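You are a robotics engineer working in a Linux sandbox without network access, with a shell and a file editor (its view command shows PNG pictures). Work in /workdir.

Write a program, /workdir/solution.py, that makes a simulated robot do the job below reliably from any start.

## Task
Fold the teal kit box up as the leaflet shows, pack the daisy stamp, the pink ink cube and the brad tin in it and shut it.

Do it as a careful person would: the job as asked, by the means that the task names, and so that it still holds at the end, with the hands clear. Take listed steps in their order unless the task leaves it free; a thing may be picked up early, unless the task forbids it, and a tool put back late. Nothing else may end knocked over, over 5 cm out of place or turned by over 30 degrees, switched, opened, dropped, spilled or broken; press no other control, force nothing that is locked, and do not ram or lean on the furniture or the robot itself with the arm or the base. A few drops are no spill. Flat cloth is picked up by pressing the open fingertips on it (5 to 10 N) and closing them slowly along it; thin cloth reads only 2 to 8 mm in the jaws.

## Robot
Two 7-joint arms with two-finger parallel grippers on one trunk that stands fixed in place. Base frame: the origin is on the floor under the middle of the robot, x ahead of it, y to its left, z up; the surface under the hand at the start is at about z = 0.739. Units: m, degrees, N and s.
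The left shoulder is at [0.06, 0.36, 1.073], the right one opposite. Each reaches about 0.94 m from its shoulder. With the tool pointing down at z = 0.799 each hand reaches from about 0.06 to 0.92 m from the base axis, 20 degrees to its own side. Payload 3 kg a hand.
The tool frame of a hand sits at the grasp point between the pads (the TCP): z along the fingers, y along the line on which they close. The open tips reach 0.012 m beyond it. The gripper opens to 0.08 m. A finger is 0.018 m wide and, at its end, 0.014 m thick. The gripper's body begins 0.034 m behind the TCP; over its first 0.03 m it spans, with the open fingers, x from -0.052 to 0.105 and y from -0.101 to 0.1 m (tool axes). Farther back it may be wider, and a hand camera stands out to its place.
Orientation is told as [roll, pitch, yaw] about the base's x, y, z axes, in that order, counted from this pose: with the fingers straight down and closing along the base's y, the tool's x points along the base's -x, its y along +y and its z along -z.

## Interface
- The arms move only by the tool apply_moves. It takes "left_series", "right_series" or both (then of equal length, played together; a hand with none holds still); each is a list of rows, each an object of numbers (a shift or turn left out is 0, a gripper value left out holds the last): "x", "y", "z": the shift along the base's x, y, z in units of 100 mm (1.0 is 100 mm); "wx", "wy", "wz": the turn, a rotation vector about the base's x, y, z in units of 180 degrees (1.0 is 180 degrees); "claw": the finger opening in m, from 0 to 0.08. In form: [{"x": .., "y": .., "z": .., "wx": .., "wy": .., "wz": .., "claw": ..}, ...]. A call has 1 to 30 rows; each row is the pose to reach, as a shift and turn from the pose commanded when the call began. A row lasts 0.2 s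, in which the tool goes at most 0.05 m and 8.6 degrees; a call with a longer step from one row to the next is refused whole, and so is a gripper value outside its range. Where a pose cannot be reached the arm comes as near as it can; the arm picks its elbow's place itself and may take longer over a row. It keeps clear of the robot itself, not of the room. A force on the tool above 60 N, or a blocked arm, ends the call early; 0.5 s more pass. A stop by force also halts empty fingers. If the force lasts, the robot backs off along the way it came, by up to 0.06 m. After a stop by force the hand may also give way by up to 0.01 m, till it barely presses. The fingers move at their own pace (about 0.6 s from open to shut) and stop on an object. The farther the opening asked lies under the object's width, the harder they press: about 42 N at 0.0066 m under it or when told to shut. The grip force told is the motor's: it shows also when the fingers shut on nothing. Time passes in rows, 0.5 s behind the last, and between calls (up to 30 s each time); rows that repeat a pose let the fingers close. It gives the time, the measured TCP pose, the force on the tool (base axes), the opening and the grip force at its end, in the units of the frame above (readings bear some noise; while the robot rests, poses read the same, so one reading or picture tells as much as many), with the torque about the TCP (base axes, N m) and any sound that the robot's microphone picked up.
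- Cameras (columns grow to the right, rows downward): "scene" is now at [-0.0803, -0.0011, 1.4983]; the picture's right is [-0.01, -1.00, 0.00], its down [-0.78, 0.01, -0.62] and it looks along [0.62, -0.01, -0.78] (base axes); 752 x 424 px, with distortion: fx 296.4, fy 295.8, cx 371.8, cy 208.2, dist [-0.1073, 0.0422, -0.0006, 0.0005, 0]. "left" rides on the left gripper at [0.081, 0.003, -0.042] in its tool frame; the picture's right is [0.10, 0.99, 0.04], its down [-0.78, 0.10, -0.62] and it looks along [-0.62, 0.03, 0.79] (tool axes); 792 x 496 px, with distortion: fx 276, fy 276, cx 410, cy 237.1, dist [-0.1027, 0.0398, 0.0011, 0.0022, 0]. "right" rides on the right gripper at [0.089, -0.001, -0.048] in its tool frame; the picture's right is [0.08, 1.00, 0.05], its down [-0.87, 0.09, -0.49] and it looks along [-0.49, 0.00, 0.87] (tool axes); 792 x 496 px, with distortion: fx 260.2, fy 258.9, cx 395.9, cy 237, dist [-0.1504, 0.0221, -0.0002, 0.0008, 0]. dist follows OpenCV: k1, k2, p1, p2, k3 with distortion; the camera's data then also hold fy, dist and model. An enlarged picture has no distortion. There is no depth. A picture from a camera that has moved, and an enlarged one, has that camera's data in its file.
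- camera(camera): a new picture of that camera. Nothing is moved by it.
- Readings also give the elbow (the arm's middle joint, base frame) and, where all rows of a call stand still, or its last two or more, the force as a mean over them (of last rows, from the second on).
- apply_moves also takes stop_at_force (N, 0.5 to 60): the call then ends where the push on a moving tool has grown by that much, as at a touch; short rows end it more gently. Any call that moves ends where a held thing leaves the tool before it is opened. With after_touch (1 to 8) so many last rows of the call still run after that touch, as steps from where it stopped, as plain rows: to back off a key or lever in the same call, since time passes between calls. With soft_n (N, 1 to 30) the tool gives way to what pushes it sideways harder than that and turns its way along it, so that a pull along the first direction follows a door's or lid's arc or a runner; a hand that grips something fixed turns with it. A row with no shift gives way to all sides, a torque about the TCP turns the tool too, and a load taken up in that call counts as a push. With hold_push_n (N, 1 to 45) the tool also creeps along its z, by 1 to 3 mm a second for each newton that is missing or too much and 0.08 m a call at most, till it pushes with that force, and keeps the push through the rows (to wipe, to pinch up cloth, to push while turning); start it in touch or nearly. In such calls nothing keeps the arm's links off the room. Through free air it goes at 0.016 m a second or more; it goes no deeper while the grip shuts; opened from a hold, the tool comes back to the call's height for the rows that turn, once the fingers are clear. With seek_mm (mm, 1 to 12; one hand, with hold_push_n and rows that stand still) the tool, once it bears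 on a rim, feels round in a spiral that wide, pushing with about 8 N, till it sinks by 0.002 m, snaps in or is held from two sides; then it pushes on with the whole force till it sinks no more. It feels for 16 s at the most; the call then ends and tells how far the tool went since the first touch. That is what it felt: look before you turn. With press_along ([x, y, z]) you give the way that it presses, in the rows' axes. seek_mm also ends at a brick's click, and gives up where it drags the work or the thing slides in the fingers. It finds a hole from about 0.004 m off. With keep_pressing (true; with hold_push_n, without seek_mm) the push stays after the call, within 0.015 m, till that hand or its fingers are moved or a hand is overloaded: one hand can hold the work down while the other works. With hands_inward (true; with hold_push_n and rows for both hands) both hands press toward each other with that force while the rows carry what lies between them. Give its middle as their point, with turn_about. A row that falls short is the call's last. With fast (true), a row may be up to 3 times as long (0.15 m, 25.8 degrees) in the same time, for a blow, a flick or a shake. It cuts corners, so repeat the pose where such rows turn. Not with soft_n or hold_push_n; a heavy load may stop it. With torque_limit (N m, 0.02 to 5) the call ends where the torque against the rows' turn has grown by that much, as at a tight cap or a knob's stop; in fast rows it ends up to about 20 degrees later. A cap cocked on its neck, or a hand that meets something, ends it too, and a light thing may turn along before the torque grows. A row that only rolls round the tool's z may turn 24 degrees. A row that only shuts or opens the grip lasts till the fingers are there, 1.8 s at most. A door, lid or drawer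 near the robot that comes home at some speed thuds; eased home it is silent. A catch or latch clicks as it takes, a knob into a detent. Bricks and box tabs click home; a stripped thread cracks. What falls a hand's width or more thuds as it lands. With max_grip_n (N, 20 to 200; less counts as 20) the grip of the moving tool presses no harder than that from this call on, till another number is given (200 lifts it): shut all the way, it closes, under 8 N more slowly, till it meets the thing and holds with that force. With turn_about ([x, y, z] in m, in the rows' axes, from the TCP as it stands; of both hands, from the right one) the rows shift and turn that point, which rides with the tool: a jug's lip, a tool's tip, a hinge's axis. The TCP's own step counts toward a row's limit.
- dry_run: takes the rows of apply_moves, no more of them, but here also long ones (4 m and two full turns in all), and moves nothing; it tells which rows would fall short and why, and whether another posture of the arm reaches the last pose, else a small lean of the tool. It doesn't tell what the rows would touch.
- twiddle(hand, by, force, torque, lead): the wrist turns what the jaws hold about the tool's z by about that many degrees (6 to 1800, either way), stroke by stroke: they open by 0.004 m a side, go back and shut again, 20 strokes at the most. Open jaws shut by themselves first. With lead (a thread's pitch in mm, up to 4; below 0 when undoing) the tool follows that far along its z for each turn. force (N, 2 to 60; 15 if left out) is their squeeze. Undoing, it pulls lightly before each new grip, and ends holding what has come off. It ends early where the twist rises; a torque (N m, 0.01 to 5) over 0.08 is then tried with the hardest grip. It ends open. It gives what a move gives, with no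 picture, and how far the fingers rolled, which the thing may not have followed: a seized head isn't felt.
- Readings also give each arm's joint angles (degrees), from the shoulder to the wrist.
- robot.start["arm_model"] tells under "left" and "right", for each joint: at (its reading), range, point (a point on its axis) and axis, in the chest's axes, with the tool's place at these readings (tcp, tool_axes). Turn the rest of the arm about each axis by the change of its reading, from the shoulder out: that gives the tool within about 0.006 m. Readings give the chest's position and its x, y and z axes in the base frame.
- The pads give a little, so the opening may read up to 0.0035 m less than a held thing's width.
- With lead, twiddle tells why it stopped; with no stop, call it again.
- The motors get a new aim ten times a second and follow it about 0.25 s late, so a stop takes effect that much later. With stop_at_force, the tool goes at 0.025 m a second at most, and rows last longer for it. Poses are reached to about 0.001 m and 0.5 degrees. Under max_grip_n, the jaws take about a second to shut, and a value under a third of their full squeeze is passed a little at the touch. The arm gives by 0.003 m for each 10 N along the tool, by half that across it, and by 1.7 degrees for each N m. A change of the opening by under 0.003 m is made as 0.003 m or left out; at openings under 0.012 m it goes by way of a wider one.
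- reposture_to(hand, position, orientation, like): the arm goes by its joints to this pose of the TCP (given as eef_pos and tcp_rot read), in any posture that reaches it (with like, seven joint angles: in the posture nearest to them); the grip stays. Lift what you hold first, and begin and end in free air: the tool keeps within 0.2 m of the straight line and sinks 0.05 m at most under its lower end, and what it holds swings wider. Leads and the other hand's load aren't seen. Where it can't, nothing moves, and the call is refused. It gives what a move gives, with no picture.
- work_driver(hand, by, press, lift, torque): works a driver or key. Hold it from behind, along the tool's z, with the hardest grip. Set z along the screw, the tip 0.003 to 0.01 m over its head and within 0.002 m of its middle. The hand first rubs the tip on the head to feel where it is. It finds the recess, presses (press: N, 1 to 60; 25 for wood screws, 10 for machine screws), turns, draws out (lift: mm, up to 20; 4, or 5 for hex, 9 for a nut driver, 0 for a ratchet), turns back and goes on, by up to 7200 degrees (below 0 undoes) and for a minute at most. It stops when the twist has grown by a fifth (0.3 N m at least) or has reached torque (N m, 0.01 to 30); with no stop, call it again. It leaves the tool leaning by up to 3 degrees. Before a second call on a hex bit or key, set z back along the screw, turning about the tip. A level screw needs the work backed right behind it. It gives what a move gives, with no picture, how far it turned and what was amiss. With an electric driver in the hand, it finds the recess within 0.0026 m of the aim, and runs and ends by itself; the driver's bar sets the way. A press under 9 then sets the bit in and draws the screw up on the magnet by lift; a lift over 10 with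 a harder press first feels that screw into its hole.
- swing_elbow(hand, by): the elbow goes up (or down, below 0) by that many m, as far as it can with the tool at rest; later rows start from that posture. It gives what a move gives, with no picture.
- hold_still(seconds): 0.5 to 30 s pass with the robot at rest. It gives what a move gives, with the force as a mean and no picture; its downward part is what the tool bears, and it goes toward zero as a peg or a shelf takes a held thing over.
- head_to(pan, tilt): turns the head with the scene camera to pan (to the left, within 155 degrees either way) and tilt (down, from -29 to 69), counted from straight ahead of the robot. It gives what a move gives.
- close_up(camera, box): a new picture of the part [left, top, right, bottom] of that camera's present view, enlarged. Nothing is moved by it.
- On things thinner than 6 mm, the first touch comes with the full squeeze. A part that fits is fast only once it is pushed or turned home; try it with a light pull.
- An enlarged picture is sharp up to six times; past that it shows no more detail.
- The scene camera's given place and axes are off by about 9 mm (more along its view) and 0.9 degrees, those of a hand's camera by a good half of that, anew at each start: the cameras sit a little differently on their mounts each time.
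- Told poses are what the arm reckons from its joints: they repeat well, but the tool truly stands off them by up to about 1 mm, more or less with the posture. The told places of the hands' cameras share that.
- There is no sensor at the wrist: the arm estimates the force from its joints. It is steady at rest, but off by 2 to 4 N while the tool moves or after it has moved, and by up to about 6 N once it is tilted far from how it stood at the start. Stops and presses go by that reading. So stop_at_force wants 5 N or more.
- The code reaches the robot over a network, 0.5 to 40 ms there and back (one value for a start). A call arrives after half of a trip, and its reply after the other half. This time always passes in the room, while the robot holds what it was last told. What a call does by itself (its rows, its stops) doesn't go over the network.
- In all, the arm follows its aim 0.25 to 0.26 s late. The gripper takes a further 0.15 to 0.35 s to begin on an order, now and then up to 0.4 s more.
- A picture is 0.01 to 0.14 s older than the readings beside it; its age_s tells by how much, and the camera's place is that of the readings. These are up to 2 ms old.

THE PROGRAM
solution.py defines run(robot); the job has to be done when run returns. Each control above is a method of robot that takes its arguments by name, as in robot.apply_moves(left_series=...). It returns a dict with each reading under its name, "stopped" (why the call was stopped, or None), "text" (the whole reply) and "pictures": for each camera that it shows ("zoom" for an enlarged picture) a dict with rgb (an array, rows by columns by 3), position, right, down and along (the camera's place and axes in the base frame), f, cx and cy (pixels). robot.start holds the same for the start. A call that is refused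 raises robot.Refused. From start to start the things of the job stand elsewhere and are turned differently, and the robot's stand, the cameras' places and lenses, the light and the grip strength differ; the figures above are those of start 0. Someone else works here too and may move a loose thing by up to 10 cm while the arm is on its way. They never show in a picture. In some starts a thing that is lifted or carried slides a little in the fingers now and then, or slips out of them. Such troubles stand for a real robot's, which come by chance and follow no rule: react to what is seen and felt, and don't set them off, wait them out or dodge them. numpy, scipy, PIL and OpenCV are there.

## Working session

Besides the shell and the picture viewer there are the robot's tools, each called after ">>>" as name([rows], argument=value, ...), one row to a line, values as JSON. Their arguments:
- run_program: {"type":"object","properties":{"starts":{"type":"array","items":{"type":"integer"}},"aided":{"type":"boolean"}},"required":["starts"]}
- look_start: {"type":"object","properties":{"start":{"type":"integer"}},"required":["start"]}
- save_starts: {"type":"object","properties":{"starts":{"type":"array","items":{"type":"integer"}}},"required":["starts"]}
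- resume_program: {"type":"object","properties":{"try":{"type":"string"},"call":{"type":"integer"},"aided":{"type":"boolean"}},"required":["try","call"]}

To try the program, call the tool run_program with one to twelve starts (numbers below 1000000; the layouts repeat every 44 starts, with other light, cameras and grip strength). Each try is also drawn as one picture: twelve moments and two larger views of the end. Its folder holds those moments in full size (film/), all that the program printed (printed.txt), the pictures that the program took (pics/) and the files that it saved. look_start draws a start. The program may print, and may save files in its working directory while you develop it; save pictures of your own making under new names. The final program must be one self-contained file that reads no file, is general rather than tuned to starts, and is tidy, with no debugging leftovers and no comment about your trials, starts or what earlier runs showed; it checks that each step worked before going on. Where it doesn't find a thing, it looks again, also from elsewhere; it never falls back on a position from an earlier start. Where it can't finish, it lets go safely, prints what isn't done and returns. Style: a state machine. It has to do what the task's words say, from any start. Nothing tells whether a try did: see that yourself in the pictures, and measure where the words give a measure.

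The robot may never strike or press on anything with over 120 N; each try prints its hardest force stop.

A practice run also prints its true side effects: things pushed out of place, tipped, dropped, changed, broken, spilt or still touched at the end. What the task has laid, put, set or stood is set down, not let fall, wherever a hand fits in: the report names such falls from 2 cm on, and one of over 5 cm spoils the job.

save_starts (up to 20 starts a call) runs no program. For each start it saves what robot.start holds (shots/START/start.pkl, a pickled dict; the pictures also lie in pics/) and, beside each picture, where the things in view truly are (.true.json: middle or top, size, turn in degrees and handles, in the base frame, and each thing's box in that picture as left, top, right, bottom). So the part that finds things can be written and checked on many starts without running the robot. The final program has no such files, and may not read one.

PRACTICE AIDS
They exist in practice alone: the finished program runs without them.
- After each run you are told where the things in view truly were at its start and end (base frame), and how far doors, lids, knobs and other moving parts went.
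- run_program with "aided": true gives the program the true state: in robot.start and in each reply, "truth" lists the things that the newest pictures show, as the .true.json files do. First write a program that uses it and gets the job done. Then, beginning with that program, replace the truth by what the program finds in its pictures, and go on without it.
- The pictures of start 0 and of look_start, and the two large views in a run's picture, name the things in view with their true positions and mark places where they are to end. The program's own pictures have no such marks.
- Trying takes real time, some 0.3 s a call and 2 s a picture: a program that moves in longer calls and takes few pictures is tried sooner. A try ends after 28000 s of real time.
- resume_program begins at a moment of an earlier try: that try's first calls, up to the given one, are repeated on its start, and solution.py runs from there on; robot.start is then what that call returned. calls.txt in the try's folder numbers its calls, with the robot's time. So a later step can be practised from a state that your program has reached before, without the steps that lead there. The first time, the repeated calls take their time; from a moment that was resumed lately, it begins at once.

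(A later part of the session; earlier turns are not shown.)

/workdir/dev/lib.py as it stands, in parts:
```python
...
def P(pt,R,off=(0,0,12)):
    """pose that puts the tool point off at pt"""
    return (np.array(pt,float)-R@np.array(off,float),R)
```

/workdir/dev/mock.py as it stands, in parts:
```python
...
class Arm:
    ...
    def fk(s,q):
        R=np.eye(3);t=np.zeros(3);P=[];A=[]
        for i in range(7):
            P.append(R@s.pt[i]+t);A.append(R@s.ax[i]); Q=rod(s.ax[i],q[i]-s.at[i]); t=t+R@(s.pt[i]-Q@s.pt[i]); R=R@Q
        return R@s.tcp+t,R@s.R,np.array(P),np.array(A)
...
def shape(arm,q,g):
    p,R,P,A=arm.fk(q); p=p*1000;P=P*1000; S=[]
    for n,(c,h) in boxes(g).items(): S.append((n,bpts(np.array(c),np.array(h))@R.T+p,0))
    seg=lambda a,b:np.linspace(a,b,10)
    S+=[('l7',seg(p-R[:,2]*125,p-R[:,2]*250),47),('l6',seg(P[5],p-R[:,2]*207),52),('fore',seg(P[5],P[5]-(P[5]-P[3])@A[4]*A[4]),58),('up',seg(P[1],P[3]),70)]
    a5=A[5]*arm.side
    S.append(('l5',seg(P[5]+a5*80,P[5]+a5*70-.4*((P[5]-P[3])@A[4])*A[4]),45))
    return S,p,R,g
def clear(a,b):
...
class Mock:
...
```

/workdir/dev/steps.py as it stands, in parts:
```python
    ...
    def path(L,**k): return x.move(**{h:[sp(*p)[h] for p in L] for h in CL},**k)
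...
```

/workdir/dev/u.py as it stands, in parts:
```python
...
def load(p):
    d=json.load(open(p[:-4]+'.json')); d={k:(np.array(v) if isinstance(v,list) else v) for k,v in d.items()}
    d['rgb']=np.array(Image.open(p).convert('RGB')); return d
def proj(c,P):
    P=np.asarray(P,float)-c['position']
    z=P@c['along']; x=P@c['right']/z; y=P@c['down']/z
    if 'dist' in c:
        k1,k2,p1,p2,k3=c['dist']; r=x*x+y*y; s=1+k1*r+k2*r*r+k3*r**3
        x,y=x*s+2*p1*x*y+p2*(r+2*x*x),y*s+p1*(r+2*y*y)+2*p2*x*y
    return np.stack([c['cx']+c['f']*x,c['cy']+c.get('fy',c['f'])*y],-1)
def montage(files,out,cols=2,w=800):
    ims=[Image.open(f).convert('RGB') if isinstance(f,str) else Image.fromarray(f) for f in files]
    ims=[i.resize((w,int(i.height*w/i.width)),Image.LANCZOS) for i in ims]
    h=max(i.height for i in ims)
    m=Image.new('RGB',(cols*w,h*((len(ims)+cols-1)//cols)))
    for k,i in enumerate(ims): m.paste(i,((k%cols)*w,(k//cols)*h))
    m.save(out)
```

```bash
cd /workdir; cat dev/steps.py dev/m.py; cat mk.sh lg.sh; cat dev/u.py; cat dev/mock.py
```

```text
HN={1:'right',-1:'left'}
CL={'left':'lc','right':'rc'}
def back_pose(pt,out,tilt,cam):
    """closed fingers; the back of one faces against azimuth out; the hand leans toward out"""
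    R=rz(out)@ry(tilt)@rz(-out)@tool(cam)
    k=-1 if (R@[0,1,0])@[cosd(out),sind(out),0]>0 else 1
    return P(pt,R,(0,k*14,12))
def tip_pose(pt,R,toward):
    """centre of the rounded tip corner (r=4) that leads toward the given direction"""
    return P(pt,R,(4.75*np.sign(R[:,0]@toward),0,8))
def reframe(x):
    b=x.T['teal kit box']; d=np.array(x.T['teal kit box right side']['pivot'])-x.T['teal kit box left side']['pivot']
    if 'teal kit box' in x.seen:
        x.o[:2]=b['centre'][:2]
        x.B=rz(np.degrees(np.arctan2(d[1],d[0]))) if {'teal kit box right side','teal kit box left side'}<=x.seen else rz(b['yaw'])
def lift_side(x,sg):
    h,o=HN[sg],HN[-sg]; out=90-90*sg
    RH=tool(out+180,-6)
    def lp(d,z,t=0): return back_pose((sg*d,0,z),out,t,-90)
    x.move(**{h:lp(143,75),o:P((-sg*12,0,75),RH),CL[h]:0,CL[o]:60})
    x.move(**{h:lp(143,5),o:P((-sg*12,0,8),RH)},step=30)
    x.move(**{h:lp(143,.3),o:P((-sg*12,0,-5),RH)},step=4)
    def ap(a,r): return lp(86.5+r*cosd(a)+1.2*sind(a),r*sind(a)-1.2*cosd(a)+1.5,np.interp(a,[0,20,60],[0,3,20]))
    x.move(**{h:[lp(137,.3),lp(133,.3),lp(130,.3)]+[ap(a,42.5) for a in range(0,61,5)]}); x.log('lifted')
    x.call('hold_still',seconds=1.5)
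    x.move(**{h:[ap(50,45),ap(40,48),ap(32,52),ap(30,60)]}); x.log('let go')
    x.move(**{h:lp(145,75),o:P((-sg*12,0,75),RH)})
def crease_sides(x):
    def sp(d,z): return {HN[sg]:tip_pose((sg*d,0,z),tool(90-90*sg,-12),(-sg,0,0)) for sg in (1,-1)}
    def path(L,**k): return x.move(**{h:[sp(*p)[h] for p in L] for h in CL},**k)
    def on(a,r=40): return (86.5+r*cosd(a)+5.5*sind(a),1.5+r*sind(a)-5.5*cosd(a))
    path([(150,75)],lc=50,rc=50)
    path([(146,9)],step=30)
    path([(134,9),(128,13),(122,20),(116,25)]+[on(a) for a in range(70,126,8)]); x.log('up',True)
    r=path([on(a) for a in range(127,144,2)],stop_at_force=8); x.log('over',True)
    x.call('hold_still',seconds=8); x.log('held',True)
    path([on(a) for a in range(125,60,-12)]+[(125,75)]); x.log('sides',True)
def hold(x,h,pt,R,claw,depth=7,**k):
    x.move(**{h:P((pt[0],pt[1],8),R),CL[h]:claw},step=30,**k)
    x.move(**{h:P((pt[0],pt[1],3-depth),R)},step=4)
def ear(x,h,sx,sy,cam,lean=7):
    T=ry(sx*lean); H=np.array([sx*86.5,sy*68.2,1.5])
    def ep(a,up=0):
        Q=T@rz(sx*sy*a); return (H+Q@[0,sy*30,38+up],Q@tool(cam))
    x.move(**{h:ep(0,45),CL[h]:36})
    x.move(**{h:ep(0)},step=20)
    x.move(**{CL[h]:4.5}); x.log('fork')
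    x.move(**{h:[ep(a) for a in np.linspace(0,90,13)[1:]]}); x.log('ear90')
    x.move(**{h:[ep(a) for a in np.linspace(90,138,8)[1:]]}); x.log('ear138'); x.say(x.last[h+'_torque'],x.last[h+'_finger_gap'])
    x.call('hold_still',seconds=6)
    x.move(**{h:[ep(a) for a in np.linspace(138,84,8)[1:]]})
    x.move(**{CL[h]:30})
    x.move(**{h:ep(84,50)}); x.log('ear done',True)
def ears(x):
    x.move(left=P((-120,-100,80),tool(180)),right=P((100,170,80),tool(0)))
    x.move(right=P((20,180,80),tool(0)),rc=80); hold(x,'right',(20,180),tool(0),80)
    ear(x,'left',-1,-1,90)
    ear(x,'left',1,-1,270)
    x.move(right=P((20,180,80),tool(0)),left=P((-20,-135,80),tool(200)))
    x.move(left=P((0,-150,80),tool(270)),lc=80); reframe(x); hold(x,'left',(0,-150),tool(270),80)
    ear(x,'right',1,1,-90)
    ear(x,'right',-1,1,90)
    x.rel('left',(0,0,80)); x.log('ears',True)
def run(robot):
    x=X(robot); reframe(x)
    lift_side(x,1); reframe(x); lift_side(x,-1); reframe(x); crease_sides(x); reframe(x); ears(x)
#!/bin/bash
cd /workdir; (python3 - <<F
import json,glob
st=None
if "$2":
    for l in open(glob.glob('runs/$2_*')[0]+'/state.jsonl'):
        d=json.loads(l)
        if d['n']==int("$3"): st=d
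    assert st
print('STATE=',st)
F
cat dev/lib.py $1) > solution.py; python3 -m py_compile solution.py && python3 -c "
import ast,builtins,sys
src=open('solution.py').read(); t=ast.parse(src)
d={n.id for n in ast.walk(t) if isinstance(n,ast.Name) and not isinstance(n.ctx,ast.Load)}|{n.name for n in ast.walk(t) if isinstance(n,(ast.FunctionDef,ast.ClassDef,ast.ExceptHandler))}|{n.arg for n in ast.walk(t) if isinstance(n,ast.arg)}|{(a.asname or a.name) for n in ast.walk(t) if isinstance(n,(ast.Import,ast.ImportFrom)) for a in n.names}|set(dir(builtins))
u={n.id for n in ast.walk(t) if isinstance(n,ast.Name)}-d
if u: print('UNDEFINED',u)
"
#!/bin/bash
cd /workdir; for d in $(ls -d runs/* | tail -${1:-1}); do echo $d; cat $d/log.txt; done; date
import json,numpy as np,cv2,glob,pickle
from PIL import Image
def load(p):
    d=json.load(open(p[:-4]+'.json')); d={k:(np.array(v) if isinstance(v,list) else v) for k,v in d.items()}
    d['rgb']=np.array(Image.open(p).convert('RGB')); return d
def proj(c,P):
    P=np.asarray(P,float)-c['position']
    z=P@c['along']; x=P@c['right']/z; y=P@c['down']/z
    if 'dist' in c:
        k1,k2,p1,p2,k3=c['dist']; r=x*x+y*y; s=1+k1*r+k2*r*r+k3*r**3
        x,y=x*s+2*p1*x*y+p2*(r+2*x*x),y*s+p1*(r+2*y*y)+2*p2*x*y
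    return np.stack([c['cx']+c['f']*x,c['cy']+c.get('fy',c['f'])*y],-1)
def montage(files,out,cols=2,w=800):
    ims=[Image.open(f).convert('RGB') if isinstance(f,str) else Image.fromarray(f) for f in files]
    ims=[i.resize((w,int(i.height*w/i.width)),Image.LANCZOS) for i in ims]
    h=max(i.height for i in ims)
    m=Image.new('RGB',(cols*w,h*((len(ims)+cols-1)//cols)))
    for k,i in enumerate(ims): m.paste(i,((k%cols)*w,(k//cols)*h))
    m.save(out)
"""offline stand-in: follows rows by IK, reports clearances and joint margins"""
import sys,pickle,json,glob,os,runpy,numpy as np
from scipy.spatial.transform import Rotation as Rot
R0=np.diag([-1.,1,-1])
def rod(a,t):
    K=np.array([[0,-a[2],a[1]],[a[2],0,-a[0]],[-a[1],a[0],0]]); return np.eye(3)+np.sin(t)*K+(1-np.cos(t))*K@K
class Arm:
    def __init__(s,m,chest):
        s.at=np.radians(m['at']); s.rng=np.radians(m['range']); s.pt=np.array(m['point'])+chest; s.ax=np.array(m['axis']); s.ax/=np.linalg.norm(s.ax,axis=1)[:,None]
        s.tcp=np.array(m['tcp'])+chest; s.R=Rot.from_matrix(np.array(m['tool_axes']).T).as_matrix()
    def fk(s,q):
        R=np.eye(3);t=np.zeros(3);P=[];A=[]
        for i in range(7):
            P.append(R@s.pt[i]+t);A.append(R@s.ax[i]); Q=rod(s.ax[i],q[i]-s.at[i]); t=t+R@(s.pt[i]-Q@s.pt[i]); R=R@Q
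        return R@s.tcp+t,R@s.R,np.array(P),np.array(A)
    def ik(s,q,p,R,n=12):
        q=q.copy(); mid=s.rng.mean(1); half=(s.rng[:,1]-s.rng[:,0])/2
        for i in range(n):
            p1,R1,P,A=s.fk(q); e=np.r_[p-p1,.3*Rot.from_matrix(R@R1.T).as_rotvec()]
            J=np.r_[np.cross(A,p1-P).T,.3*A.T]; Ji=J.T@np.linalg.inv(J@J.T+1e-4*np.eye(6))
            u=(q-mid)/half; g=-.3*u**7; g[2]-=.02*q[2]
            d=Ji@e+((np.eye(7)-Ji@J)@g if i<n-4 else 0); q=np.clip(q+d*min(1,.4/np.abs(d).max()),s.rng[:,0],s.rng[:,1])
        return q,np.linalg.norm(e)*1000
def boxes(g):
    g=g*500
    return {'body':((0,0,-64),(19,101,30)),'cam':((92,0,-54),(15,14,17)),'blk':((-41,0,-56),(11,21,19)),'brk':((55,0,-78),(27,5,14)),
      'f1':((0,g+7,3),(8.75,7,9)),'f2':((0,-g-7,3),(8.75,7,9)),'g1':((0,g+13,-24),(10.5,13,10)),'g2':((0,-g-13,-24),(10.5,13,10))}
def bpts(c,h):
    ax=[np.linspace(-v,v,int(v/5)+2) for v in h]; G=np.stack(np.meshgrid(*ax),-1).reshape(-1,3)
    return G[(np.abs(np.abs(G)-h)<1e-6).sum(1)>=2]+c
def shape(arm,q,g):
    p,R,P,A=arm.fk(q); p=p*1000;P=P*1000; S=[]
    for n,(c,h) in boxes(g).items(): S.append((n,bpts(np.array(c),np.array(h))@R.T+p,0))
    seg=lambda a,b:np.linspace(a,b,10)
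    S+=[('l7',seg(p-R[:,2]*125,p-R[:,2]*250),47),('l6',seg(P[5],p-R[:,2]*207),52),('fore',seg(P[5],P[5]-(P[5]-P[3])@A[4]*A[4]),58),('up',seg(P[1],P[3]),70)]
    a5=A[5]*arm.side
    S.append(('l5',seg(P[5]+a5*80,P[5]+a5*70-.4*((P[5]-P[3])@A[4])*A[4]),45))
    return S,p,R,g
def clear(a,b):
    best=(1e9,'')
    for (S,_,_,_),(T,p,R,g),fl in ((a,b,0),(b,a,1)):
        for n,pts,r in S:
            L=(pts-p)@R
            for m,(c,h) in boxes(g).items():
                d=np.abs(L-c)-h; d=(np.linalg.norm(np.maximum(d,0),axis=1)+np.minimum(d.max(1),0)).min()-r
                best=min(best,(d,f'{m}/{n}' if fl else f'{n}/{m}'))
            if r and not fl:
                for m,qs,r2 in T:
                    if r2: best=min(best,(np.linalg.norm(pts[:,None]-qs,axis=2).min()-r-r2,f'{n}/{m}'))
    return best
class Mock:
    class Refused(Exception): pass
    def __init__(s,st,state=None,verbose=True):
        d=pickle.load(open(f'/workdir/shots/{st}/start.pkl','rb')); s.d=d; s.T={}; s.verbose=verbose; s.rep=[]
        for c in ('scene','left','right'):
            for t in json.load(open(f'/workdir/shots/{st}/pics/000_{c}.true.json'))['things']: s.T[t['name']]=t
        s.arm={h:Arm(d['arm_model'][h],np.array(d['chest position'])) for h in ('left','right')}
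        s.arm['left'].side=-1; s.arm['right'].side=1
        s.q={h:s.arm[h].at.copy() for h in s.arm}; s.g={h:.08 for h in s.arm}; s.n=0; s.t=0
        s.cmd={h:s.arm[h].fk(s.q[h])[:2] for h in s.arm}
        if state:
            s.n=state['n']; s.q={h:np.radians(v) for h,v in state['q'].items()}; s.cmd={h:(np.array(p),np.array(R)) for h,(p,R) in state['cmd'].items()}
        s.z=s.T['teal kit box']['centre'][2]*1000-1.5
        s.start={**d,**s.read(),'pictures':d['pictures']}
    def read(s):
        r={'stopped':None,'text':'','clock':s.t,'truth':list(s.T.values()),'pictures':{}}
        for h in s.arm:
            p,R=s.cmd[h]
            r.update({h+'_eef_pos':p.tolist(),h+'_tcp_rot':Rot.from_matrix(R@R0).as_euler('xyz',degrees=True).tolist(),h+'_ft_force':[0,0,0],h+'_torque':[0,0,0],h+'_finger_gap':s.g[h],h+'_grip_force':0,h+'_joint angles':np.degrees(s.q[h]).tolist()})
        return r
    def play(s,rows):
        s.n+=1; best=(1e9,''); low=(1e9,''); mar=(1e9,''); err=0
        for row in rows:
            for h,(p,R,g) in row.items():
                s.q[h],e=s.arm[h].ik(s.q[h],p,R); err=max(err,e); s.cmd[h]=(p,R); s.g[h]=s.g[h] if g is None else g
                m=np.degrees(np.minimum(s.q[h]-s.arm[h].rng[:,0],s.arm[h].rng[:,1]-s.q[h])); mar=min(mar,(m.min(),f'{h[0]}J{m.argmin()+1}'))
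            sh={h:shape(s.arm[h],s.q[h],s.g[h]) for h in s.arm}
            best=min(best,clear(sh['left'],sh['right']))
            for h in sh:
                for n,pts,r in sh[h][0]:
                    if n not in('f1','f2'): low=min(low,(pts[:,2].min()-r-s.z,h[0]+n))
        s.t+=.2*len(rows)+.5
        s.rep.append((s.n,best,low,mar,err))
        if s.verbose and (best[0]<20 or low[0]<10 or mar[0]<8 or err>1): print(f'#{s.n} clear {best[0]:.0f} {best[1]} low {low[0]:.0f} {low[1]} joint {mar[0]:.0f} {mar[1]} err {err:.0f}',[f'{f.name}:{f.lineno}' for f in __import__('traceback').extract_stack() if 'solution' in f.filename][1:-2])
        return s.read()
    def apply_moves(s,left_series=None,right_series=None,**k):
        ser={h:v for h,v in (('left',left_series),('right',right_series)) if v}; c0=dict(s.cmd)
        return s.play([{h:(c0[h][0]+np.array([v[i].get(a,0) for a in 'xyz'])/10,Rot.from_rotvec(np.pi*np.array([v[i].get('w'+a,0) for a in 'xyz'])).as_matrix()@c0[h][1],v[i].get('claw')) for h,v in ser.items()} for i in range(len(next(iter(ser.values()))))])
    def hold_still(s,seconds): s.n+=1; s.t+=seconds; return s.read()
    def camera(s,camera): s.n+=1; return {'pictures':{camera:s.d['pictures'][camera]},'stopped':None,'text':''}
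    def close_up(s,camera,box): s.n+=1; return {'pictures':{'zoom':s.d['pictures'][camera]},'stopped':None,'text':''}
if __name__=='__main__':
    os.makedirs('/tmp/mock',exist_ok=True); os.chdir('/tmp/mock')
    for f in glob.glob('*'): os.remove(f)
    g=runpy.run_path('/workdir/solution.py'); m=Mock(int(sys.argv[1]),g.get('STATE')); g['run'](m); print('calls',m.n,'time',round(m.t))
```

```bash
cd /workdir; ls runs pics dev runs/014*/ runs/014*/film runs/001*/pics runs/002*/pics; cat shots/17/pics/000_scene.true.json | python3 -c "
import json,sys
d=json.load(sys.stdin)
for t in d['things']: print(t)
print([k for k in d])"
```

```text
dev:
e1.py
e2.py
e3.py
e4.py
e5.py
e6.py
lib.py
m.py
mock.py
steps.py
u.py

pics:

runs:
003_start0
004_start0
005_start17
006_start17
007_start17
008_start17
009_start17
010_start17
011_start17
012_start17
013_start17
014_start17

runs/014_start17/:
calls.txt
film
film.png
log.txt
pics
printed.txt
solution.py
state.jsonl

runs/014_start17/film:
00_40s.png
01_40s.png
02_50s.png
03_50s.png
04_58s.png
05_58s.png
06_63s.png
07_63s.png
08_68s.png
09_68s.png
10_68s.png
11_68s.png
{'name': 'teal kit box', 'centre': [0.505, -0.032, 0.751], 'size': [0.173, 0.143, 0.003], 'yaw': -88.0, 'tilt': 0, 'foot_top_z': [0.749, 0.752], 'box': [410, 198, 475, 248]}
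{'name': 'daisy stamp', 'centre': [0.418, 0.217, 0.765], 'size': [0.05, 0.038, 0.02], 'yaw': -20.0, 'tilt': 0, 'foot_top_z': [0.755, 0.775], 'box': [340, 216, 361, 237]}
{'name': 'teal kit box inside', 'top': [0.507, -0.032, 0.752], 'size': [0.146, 0.106], 'yaw': -88.0}
{'name': 'pink ink cube', 'centre': [0.412, 0.287, 0.766], 'size': [0.035, 0.035, 0.022], 'yaw': 36.0, 'tilt': 0, 'foot_top_z': [0.755, 0.777], 'box': [318, 214, 334, 231]}
{'name': 'brad tin', 'centre': [0.438, 0.399, 0.765], 'size': [0.046, 0.046, 0.019], 'yaw': 20.0, 'tilt': 0, 'foot_top_z': [0.755, 0.774], 'box': [285, 201, 301, 217]}
{'name': 'teal kit box front wall', 'centre': [0.409, -0.036, 0.751], 'moves': 'turns', 'axis': [-0.04, 1.0, 0.0], 'pivot': [0.434, -0.035, 0.751], 'now': -0.0, 'shut_open': [90.0, 0.0], 'box': [407, 237, 475, 265]}
{'name': 'teal kit box wall top', 'centre': [0.381, -0.038, 0.751], 'moves': 'turns', 'axis': [-0.04, 1.0, 0.0], 'pivot': [0.385, -0.037, 0.751], 'now': -0.0, 'shut_open': [90.0, 0.0], 'box': [408, 252, 474, 266]}
{'name': 'teal kit box inner wall', 'centre': [0.354, -0.039, 0.751], 'handles': [[0.338, -0.039, 0.751]], 'moves': 'turns', 'axis': [-0.04, 1.0, 0.0], 'pivot': [0.378, -0.038, 0.751], 'now': -0.0, 'shut_open': [90.0, 0.0], 'box': [407, 255, 473, 283]}
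{'name': 'teal kit box right front ear', 'centre': [0.412, -0.147, 0.751], 'handles': [[0.389, -0.144, 0.751]], 'moves': 'turns', 'axis': [-0.04, 1.0, 0.0], 'pivot': [0.442, -0.147, 0.751], 'now': -0.0, 'shut_open': [90.0, 0.0], 'box': [475, 247, 492, 269]}
{'name': 'teal kit box left front ear', 'centre': [0.403, 0.074, 0.751], 'handles': [[0.381, 0.064, 0.751]], 'moves': 'turns', 'axis': [-0.04, 1.0, 0.0], 'pivot': [0.432, 0.076, 0.751], 'now': -0.0, 'shut_open': [90.0, 0.0], 'box': [391, 233, 409, 255]}
{'name': 'teal kit box right side', 'centre': [0.51, -0.144, 0.751], 'moves': 'turns', 'axis': [-1.0, -0.04, 0.0], 'pivot': [0.509, -0.119, 0.751], 'now': 0.0, 'shut_open': [90.0, 0.0], 'box': [474, 208, 493, 250]}
{'name': 'teal kit box left side', 'centre': [0.5, 0.079, 0.751], 'moves': 'turns', 'axis': [1.0, 0.04, 0.0], 'pivot': [0.501, 0.054, 0.751], 'now': -0.0, 'shut_open': [90.0, 0.0], 'box': [392, 197, 417, 237]}
{'name': 'kit goods board', 'centre': [0.423, 0.299, 0.752], 'size': [0.098, 0.238, 0.006], 'yaw': 165.0, 'tilt': 0, 'foot_top_z': [0.749, 0.755], 'box': [281, 195, 369, 252]}
{'name': 'teal kit box back wall', 'centre': [0.601, -0.028, 0.751], 'moves': 'turns', 'axis': [0.04, -1.0, 0.0], 'pivot': [0.577, -0.029, 0.751], 'now': -0.0, 'shut_open': [90.0, 0.0], 'box': [417, 187, 475, 207]}
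{'name': 'teal kit box right back ear', 'centre': [0.605, -0.139, 0.751], 'handles': [[0.626, -0.134, 0.751]], 'moves': 'turns', 'axis': [0.04, -1.0, 0.0], 'pivot': [0.578, -0.141, 0.751], 'now': 0.0, 'shut_open': [90.0, 0.0], 'box': [476, 194, 492, 211]}
{'name': 'teal kit box left back ear', 'centre': [0.596, 0.082, 0.751], 'handles': [[0.617, 0.073, 0.751]], 'moves': 'turns', 'axis': [0.04, -1.0, 0.0], 'pivot': [0.569, 0.082, 0.751], 'now': 0.0, 'shut_open': [90.0, 0.0], 'box': [401, 184, 418, 199]}
['time_s', 'things']ls: cannot access 'runs/001*/pics': No such file or directory
ls: cannot access 'runs/002*/pics': No such file or directory
```

View /workdir/runs/014_start17/film.png

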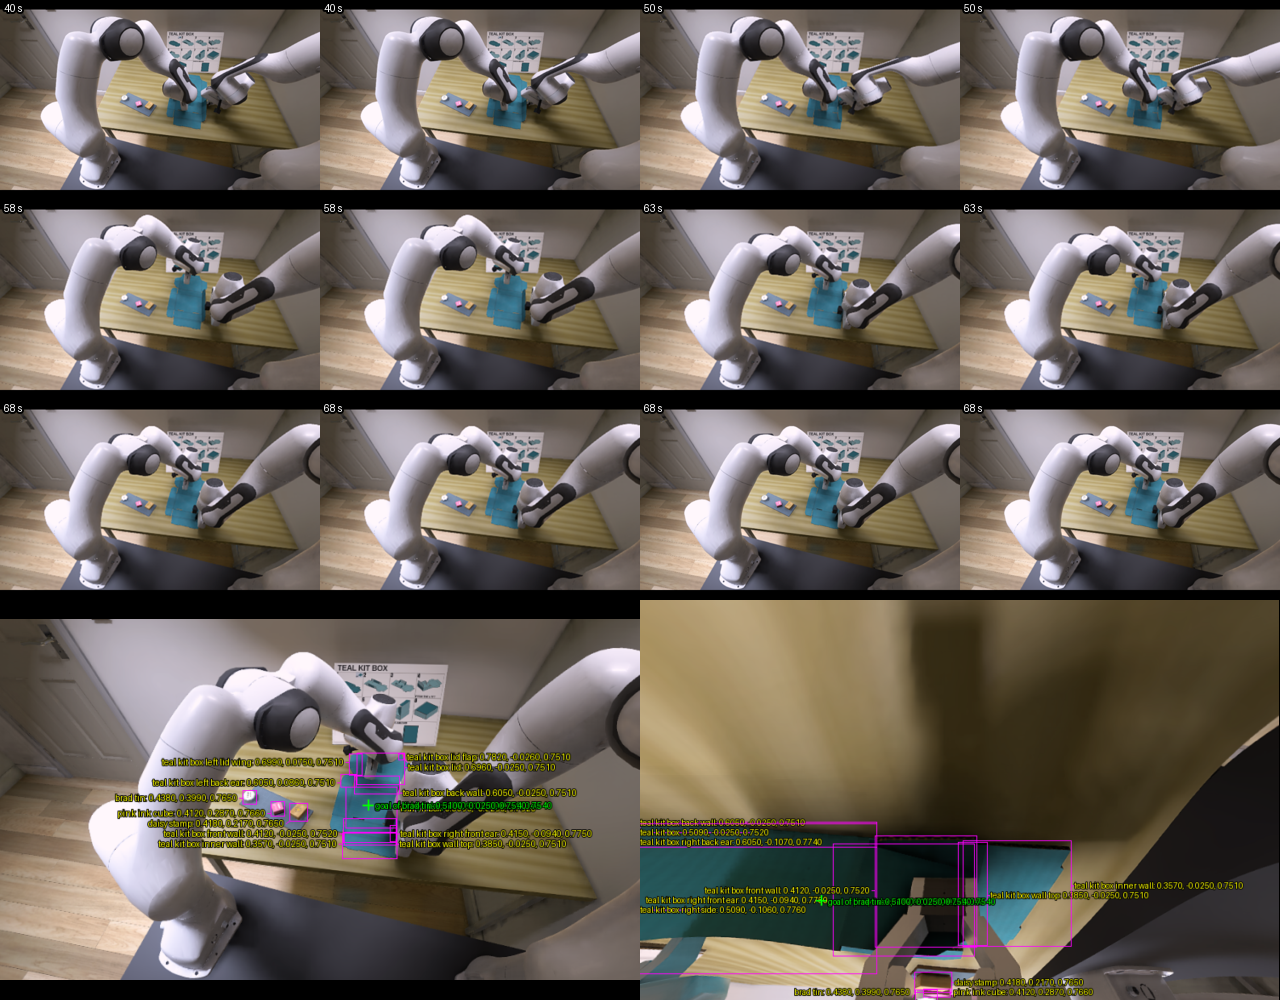

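```bash
cd /workdir; ls runs/003_start0/pics runs/004_start0/pics; cat runs/014_start17/log.txt; cat runs/013_start17/log.txt; tail -1 runs/014_start17/state.jsonl
```

```text
runs/003_start0/pics:
000_left.json
000_left.png
000_right.json
000_right.png
000_scene.json
000_scene.png
001_zoom.json
001_zoom.png
002_zoom.json
002_zoom.png
003_zoom.json
003_zoom.png
004_zoom.json
004_zoom.png
005_zoom.json
005_zoom.png

runs/004_start0/pics:
000_left.json
000_left.png
000_right.json
000_right.png
000_scene.json
000_scene.png
002_right.json
002_right.png
003_zoom.json
003_zoom.png
005_right.json
005_right.png
006_zoom.json
006_zoom.png
009_right.json
009_right.png
010_zoom.json
010_zoom.png
014_scene.json
014_scene.png
015_zoom.json
015_zoom.png
016_right.json
016_right.png
017_zoom.json
017_zoom.png
023_zoom.json
023_zoom.png
025_zoom.json
025_zoom.png
026_zoom.json
026_zoom.png
030_zoom.json
030_zoom.png
032_zoom.json
032_zoom.png
033_zoom.json
033_zoom.png
037_zoom.json
037_zoom.png
039_zoom.json
039_zoom.png
040_zoom.json
040_zoom.png
#33 rel R(128.4,0.6,40.1) F(1,0,-0) | RS=76 box(0,3,1) y-88 t0  
#38 hold L(-38.4,169.8,14.9) F(-1,-6,23) R(124.6,-104.6,34.5) F(0,-2,-2) | RS=75 box(1,4,1) y-88 t0  
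#39 ear106 L(-38.4,169.8,14.9) F(-0,-5,23) R(106.4,-104.7,34.1) F(3,0,0) | RS=79 RFE=4   
[0.24, 0.06, 0.03] [0.24, 0.09, 0.01]
#40 ear102 L(-38.4,169.8,14.9) F(-1,-5,22) R(102.1,-104.8,33.7) F(1,0,-1) | RS=84 RFE=5   
[0.24, 0.07, 0.05] [0.17, 0.05, 0.04]
#41 ear98 L(-38.4,169.8,14.9) F(-1,-5,23) R(98.3,-104.9,34.2) F(1,-1,0) | RS=88 RFE=6   
[0.24, 0.07, 0.03] [0.14, -0.06, 0.07]
#42 ear94 L(-38.4,169.8,14.9) F(-1,-6,23) R(94.7,-104.6,34.5) F(1,0,0) | RS=92 RFE=7   
[0.24, 0.06, 0.05] [0.11, 0.02, 0.04]
#43 ear90 L(-38.4,169.8,14.9) F(-1,-5,23) R(89.9,-105.0,34.2) F(0,1,-0) | RS=95 RFE=13   
[0.24, 0.06, 0.04] [-0.14, 0.04, -0.02]
#44 ear86 L(-38.3,169.9,14.9) F(-1,-5,23) R(86.2,-104.9,34.3) F(3,1,2) | RS=96 RFE=18   
[0.25, 0.06, -0.03] [0.06, 0.08, 0.03]
#45 ear82 L(-38.3,170.1,14.9) F(-1,-4,23) R(82.7,-104.4,34.1) F(5,0,1) | RS=98 RFE=22 box(0,4,1) y-88 t0  
[0.23, 0.11, -0.1] [0.17, 0.12, -0.02]
#46 ear78 L(-38.3,170.2,14.9) F(-1,-4,23) R(78.9,-104.4,34.5) F(4,2,0) | RS=99 RFE=25 FW=-2 box(-1,4,2) y-88 t1  
[0.27, 0.11, -0.26] [0.09, 0.16, -0.02]
#47 ear74 L(-38.4,170.8,14.7) F(-1,-3,22) R(75.8,-104.4,34.4) F(6,-0,4) | RS=100 RFE=26 FW=-3 box(-2,4,2) y-89 t1  
[0.23, 0.11, -0.43] [0.1, 0.08, 0.01]
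#48 ear70 L(-38.9,171.1,15.0) F(-2,-1,22) R(71.5,-105.0,34.8) F(6,-2,3) | RS=101 RFE=26 FW=-4 WT=2 box(-5,4,2) y-89 t1  
[0.24, 0.22, -0.6] [0.13, -0.07, 0.04]
#49 ear66 L(-39.5,171.7,14.7) F(-2,-0,22) R(67.6,-105.4,34.9) F(7,-2,4) | RS=102 RFE=26 FW=-4 WT=2 box(-7,4,2) y-90 t1  
[0.28, 0.23, -0.56] [0.16, 0.16, -0.04]
#31 fold131 0 5884 R(80.3,0.2,34.5) F(-1,1,4) | RS=129 box(0,3,1) y-88 t0  
#32 rel R(127.4,0.3,40.1) F(-0,2,-1) | RS=66   
#34 fold131 10 5902 R(80.3,0.3,34.0) F(1,0,2) | RS=130   
#35 rel R(127.7,0.1,40.5) F(0,0,0) | RS=77   
#37 fold131 20 5932 R(80.1,0.0,33.5) F(1,2,0) | RS=130   
#38 rel R(127.6,0.2,40.4) F(0,-0,-0) | RS=77   
#40 fold131 30 5969 R(80.1,0.2,33.5) F(3,1,1) | RS=131 box(0,2,1) y-88 t0  
#41 rel R(127.7,0.3,40.6) F(0,-0,1) | RS=78   
#44 fold131 60 6039 R(80.2,-0.0,33.4) F(2,3,2) | RS=131   
#45 rel R(128.2,-0.4,40.6) F(1,2,-1) | RS=78   
#50 fold131 120 6176 R(80.3,0.7,33.6) F(2,-0,1) | RS=130   
#51 rel R(127.8,-0.1,40.3) F(-1,0,0) | RS=78   
#52 wait R(127.9,0.3,40.3) F(-2,-1,1) | RS=78 box(1,2,1) y-88 t0  
#57 hold L(-38.8,169.8,14.8) F(-2,-6,23) |  box(1,3,1) y-88 t0  
#58 ear45 R(73.4,-107.1,34.1) F(0,-0,0) | RS=82 RFE=9 box(-18,15,1) y-93 t0 stopped in row 6 (right hand): the force on the tool changed by as much as was asked; the commanded pose now lies on the row's line, as far along as the tool got 
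#61 rel R(59.3,-100.0,34.5) F(1,-3,-1) | RS=94 RFE=23   
{"n": 49, "o": [0.505, -0.032, 0.7495], "B": [[0.03489949670250108, 0.9993908270190958, 0.0], [-0.9993908270190958, 0.03489949670250108, 0.0], [0.0, 0.0, 1.0]], "cmd": {"left": [[0.6735004607251462, 0.013908547520189017, 0.7605000000000001], [[-0.03489949670250098, 0.9993908270190961, 7.294572982029558e-18], [0.9993908270190959, 0.03489949670250094, 2.8113435061304593e-17], [-2.784173219053234e-17, -8.271274059479646e-18, -1.0000000000000002]]], "right": [[0.40236732994536006, -0.10162424173702293, 0.7835000000000001], [[0.03489949670250106, -0.9993908270190954, 4.3686330516514895e-17], [-0.9993908270190953, -0.03489949670250107, 5.322379148408776e-18], [3.794505951031953e-18, 4.384546633786873e-17, -0.9999999999999999]]]}, "q": {"left": [26.4, 52.2, 3.5, 86.1, -3.9, 41.6, -58.0], "right": [16.8, 19.1, 15.7, 148.7, -21.9, 13.9, -38.9]}}
```

```bash
cd /workdir; python3 -c "
import sys; sys.path.insert(0,'dev')
from u import *
import glob
fs=['runs/004_start0/pics/%s.png'%n for n in ('003_zoom','006_zoom','010_zoom','016_right')]
montage(fs,'/tmp/m.png',2,700)
"
```

```text
(no output)
```

View /tmp/m.png

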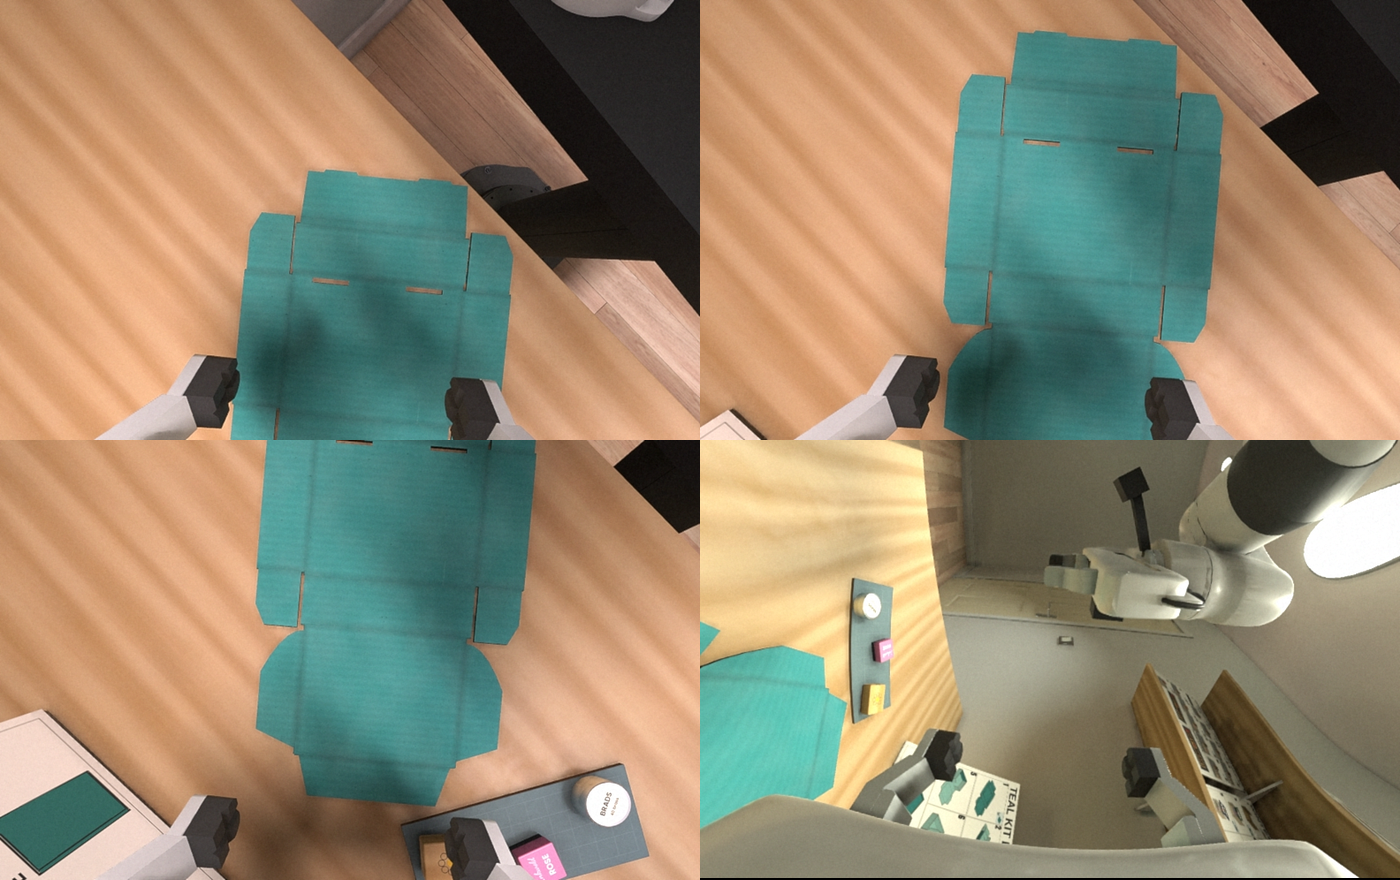

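View /workdir/runs/003_start0/pics/001_zoom.png

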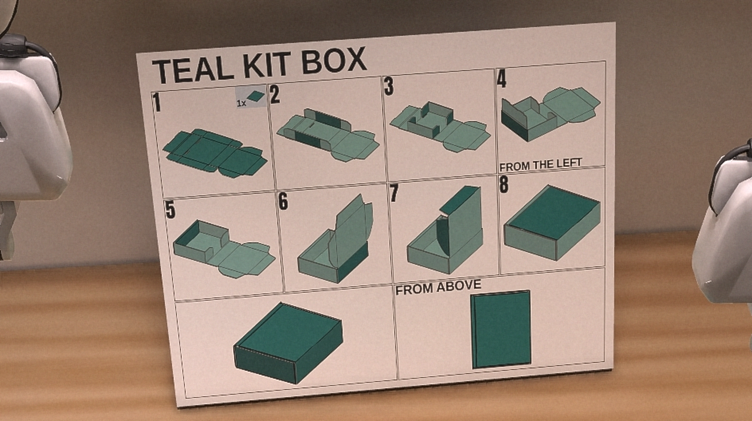

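```bash
cd /workdir; cat > /tmp/ov.py <<'E'
import sys; sys.path.insert(0,'dev')
from u import *
from mock import *
d=pickle.load(open('shots/17/start.pkl','rb'))
print({k:np.round(v,3).tolist() for k,v in d['arm_model']['left'].items()})
print({k:np.round(v,3).tolist() for k,v in d['arm_model']['right'].items()})
st=json.loads(open('runs/014_start17/state.jsonl').readlines()[-1])
cam=load('shots/17/pics/000_scene.png')
im=np.array(Image.open('runs/014_start17/film/11_68s.png').convert('RGB')); print(im.shape)
S=2*752/im.shape[1]
im=cv2.resize(im,None,fx=S,fy=S,interpolation=cv2.INTER_CUBIC)
for h in ('left','right'):
    a=Arm(d['arm_model'][h],np.array(d['chest position'])); p,R,P,A=a.fk(np.radians(st['q'][h]))
    for sgn,col in ((1,(255,0,0)),(-1,(0,0,255))):
        for t in np.linspace(0,.2,6):
            u=proj(cam,P[5]+sgn*.08*A[5]-t*(P[5]-P[3])@A[4]*A[4]/.384)*2
            cv2.circle(im,tuple(map(int,u)),4,col,-1)
    for q in list(P)+[p]: cv2.circle(im,tuple(map(int,proj(cam,q)*2)),4,(0,255,0),-1)
Image.fromarray(im[50:750,400:1500]).save('/tmp/m.png')
E
python3 /tmp/ov.py
```

```text
Traceback (most recent call last):
  File "/tmp/ov.py", line 5, in <module>
    print({k:np.round(v,3).tolist() for k,v in d['arm_model']['left'].items()})
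             ~~~~~~~~^^^^^
numpy._core._exceptions._UFuncOutputCastingError: Cannot cast ufunc 'multiply' output from dtype('float64') to dtype('bool') with casting rule 'same_kind'
```

View /tmp/m.png

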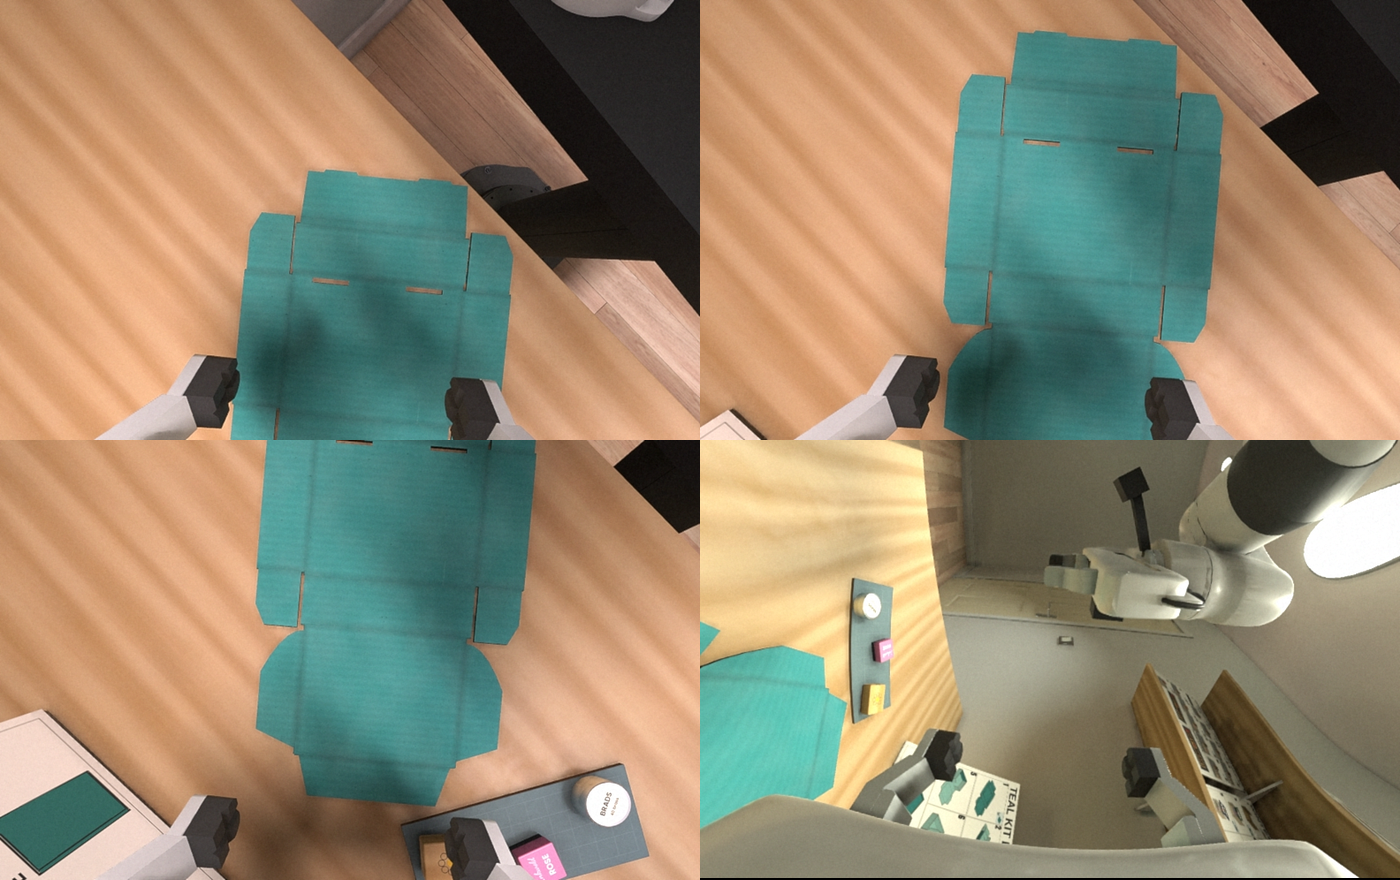

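```bash
cd /workdir; sed -i 's/np.round(v,3).tolist()/np.round(np.array(v,float),3).tolist()/' /tmp/ov.py; python3 /tmp/ov.py
```

```text
{'at': [-8.93, -11.23, 1.55, 133.55, 0.36, 57.7, -7.62], 'range': [[-164.0, 164.0], [-99.0, 99.0], [-164.0, 164.0], [6.0, 174.0], [-164.0, 164.0], [-33.0, 179.0], [-209.0, 119.0]], 'point': [[0.06, 0.36, 0.0], [0.06, 0.36, 0.0], [-0.001, 0.35, 0.31], [0.08, 0.361, 0.326], [0.445, 0.409, 0.19], [0.445, 0.409, 0.19], [0.532, 0.421, 0.083]], 'axis': [[0.0, 0.0, -1.0], [-0.155, 0.988, 0.0], [0.192, 0.03, -0.981], [-0.129, 0.992, 0.005], [-0.838, -0.112, 0.535], [-0.132, 0.991, 0.0], [0.0, 0.0, 1.0]], 'slides': [0.0, 0.0, 0.0, 0.0, 0.0, 0.0, 0.0], 'tcp': [0.532, 0.421, -0.017], 'tool_axes': [[-1.0, 0.0, 0.0], [0.0, 1.0, -0.0], [-0.0, -0.0, -1.0]]}
{'at': [36.82, -11.64, 5.75, 133.38, 1.4, 58.16, 41.76], 'range': [[-164.0, 164.0], [-99.0, 99.0], [-164.0, 164.0], [6.0, 174.0], [-164.0, 164.0], [-33.0, 179.0], [-209.0, 119.0]], 'point': [[0.06, -0.36, 0.0], [0.06, -0.36, 0.0], [0.009, -0.398, 0.31], [0.068, -0.343, 0.326], [0.343, -0.096, 0.194], [0.343, -0.096, 0.194], [0.409, -0.037, 0.087]], 'axis': [[0.0, 0.0, 1.0], [-0.599, 0.8, 0.0], [-0.162, -0.121, 0.979], [-0.675, 0.738, -0.02], [0.634, 0.566, -0.527], [-0.665, 0.747, 0.001], [0.0, 0.001, -1.0]], 'slides': [0.0, 0.0, 0.0, 0.0, 0.0, 0.0, 0.0], 'tcp': [0.409, -0.037, -0.013], 'tool_axes': [[-1.0, 0.001, -0.0], [0.001, 1.0, 0.001], [0.0, 0.001, -1.0]]}
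(400, 640, 3)
```

View /tmp/m.png

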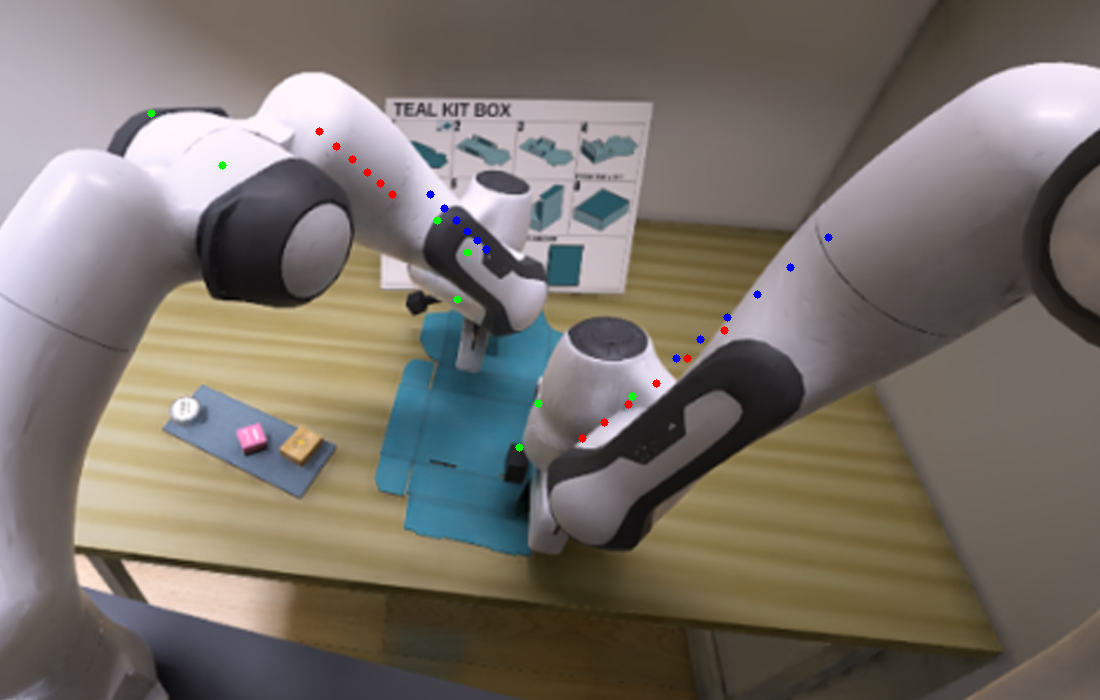

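```bash
cd /workdir; cat > /tmp/cmp.py <<'E'
import sys; sys.path.insert(0,'dev')
from mock import *
np.set_printoptions(precision=0,suppress=True,linewidth=200)
m=Mock(17)
L=[json.loads(l) for f in ('011','014') for l in open(glob.glob(f'runs/{f}*')[0]+'/state.jsonl')]
last=None
for st in L:
    if 'q' not in st or st['n']==last: continue
    last=st['n']
    q={h:np.radians(st['q'][h]) for h in m.arm}
    sh={h:shape(m.arm[h],q[h],.03) for h in q}
    print(st['n'],np.array(st['q']['left']),np.array(st['q']['right']),'%.0f %s'%clear(sh['left'],sh['right']))
E
python3 /tmp/cmp.py | awk 'NR%3==1'
```

```text
30 [ 18.  37.  20. 124.  13.   9. -67.] [-10.  27.  32. 139.  34.  14. -17.] 32 blk/body
33 [ 18.  37.  21. 124.  13.   9. -67.] [ -6.  26.  28. 140.  31.  13. -13.] 32 blk/body
36 [ 27.  45.   3.  89.  -3.  46. -57.] [  4.   6.  24. 156.  -8.  18. -56.] 115 l5/l6
39 [ 27.  52.   3.  86.  -4.  42. -57.] [ 12.  17.  15. 152. -22.  12. -44.] 103 l5/l6
42 [ 27.  52.   3.  86.  -4.  42. -57.] [ 14.  18.  15. 151. -22.  12. -42.] 95 l5/l6
45 [ 27.  52.   4.  86.  -4.  42. -57.] [ 15.  18.  15. 150. -22.  13. -41.] 85 l5/l6
48 [ 26.  52.   4.  86.  -4.  42. -58.] [ 16.  19.  16. 149. -22.  14. -39.] 79 l5/l6
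```

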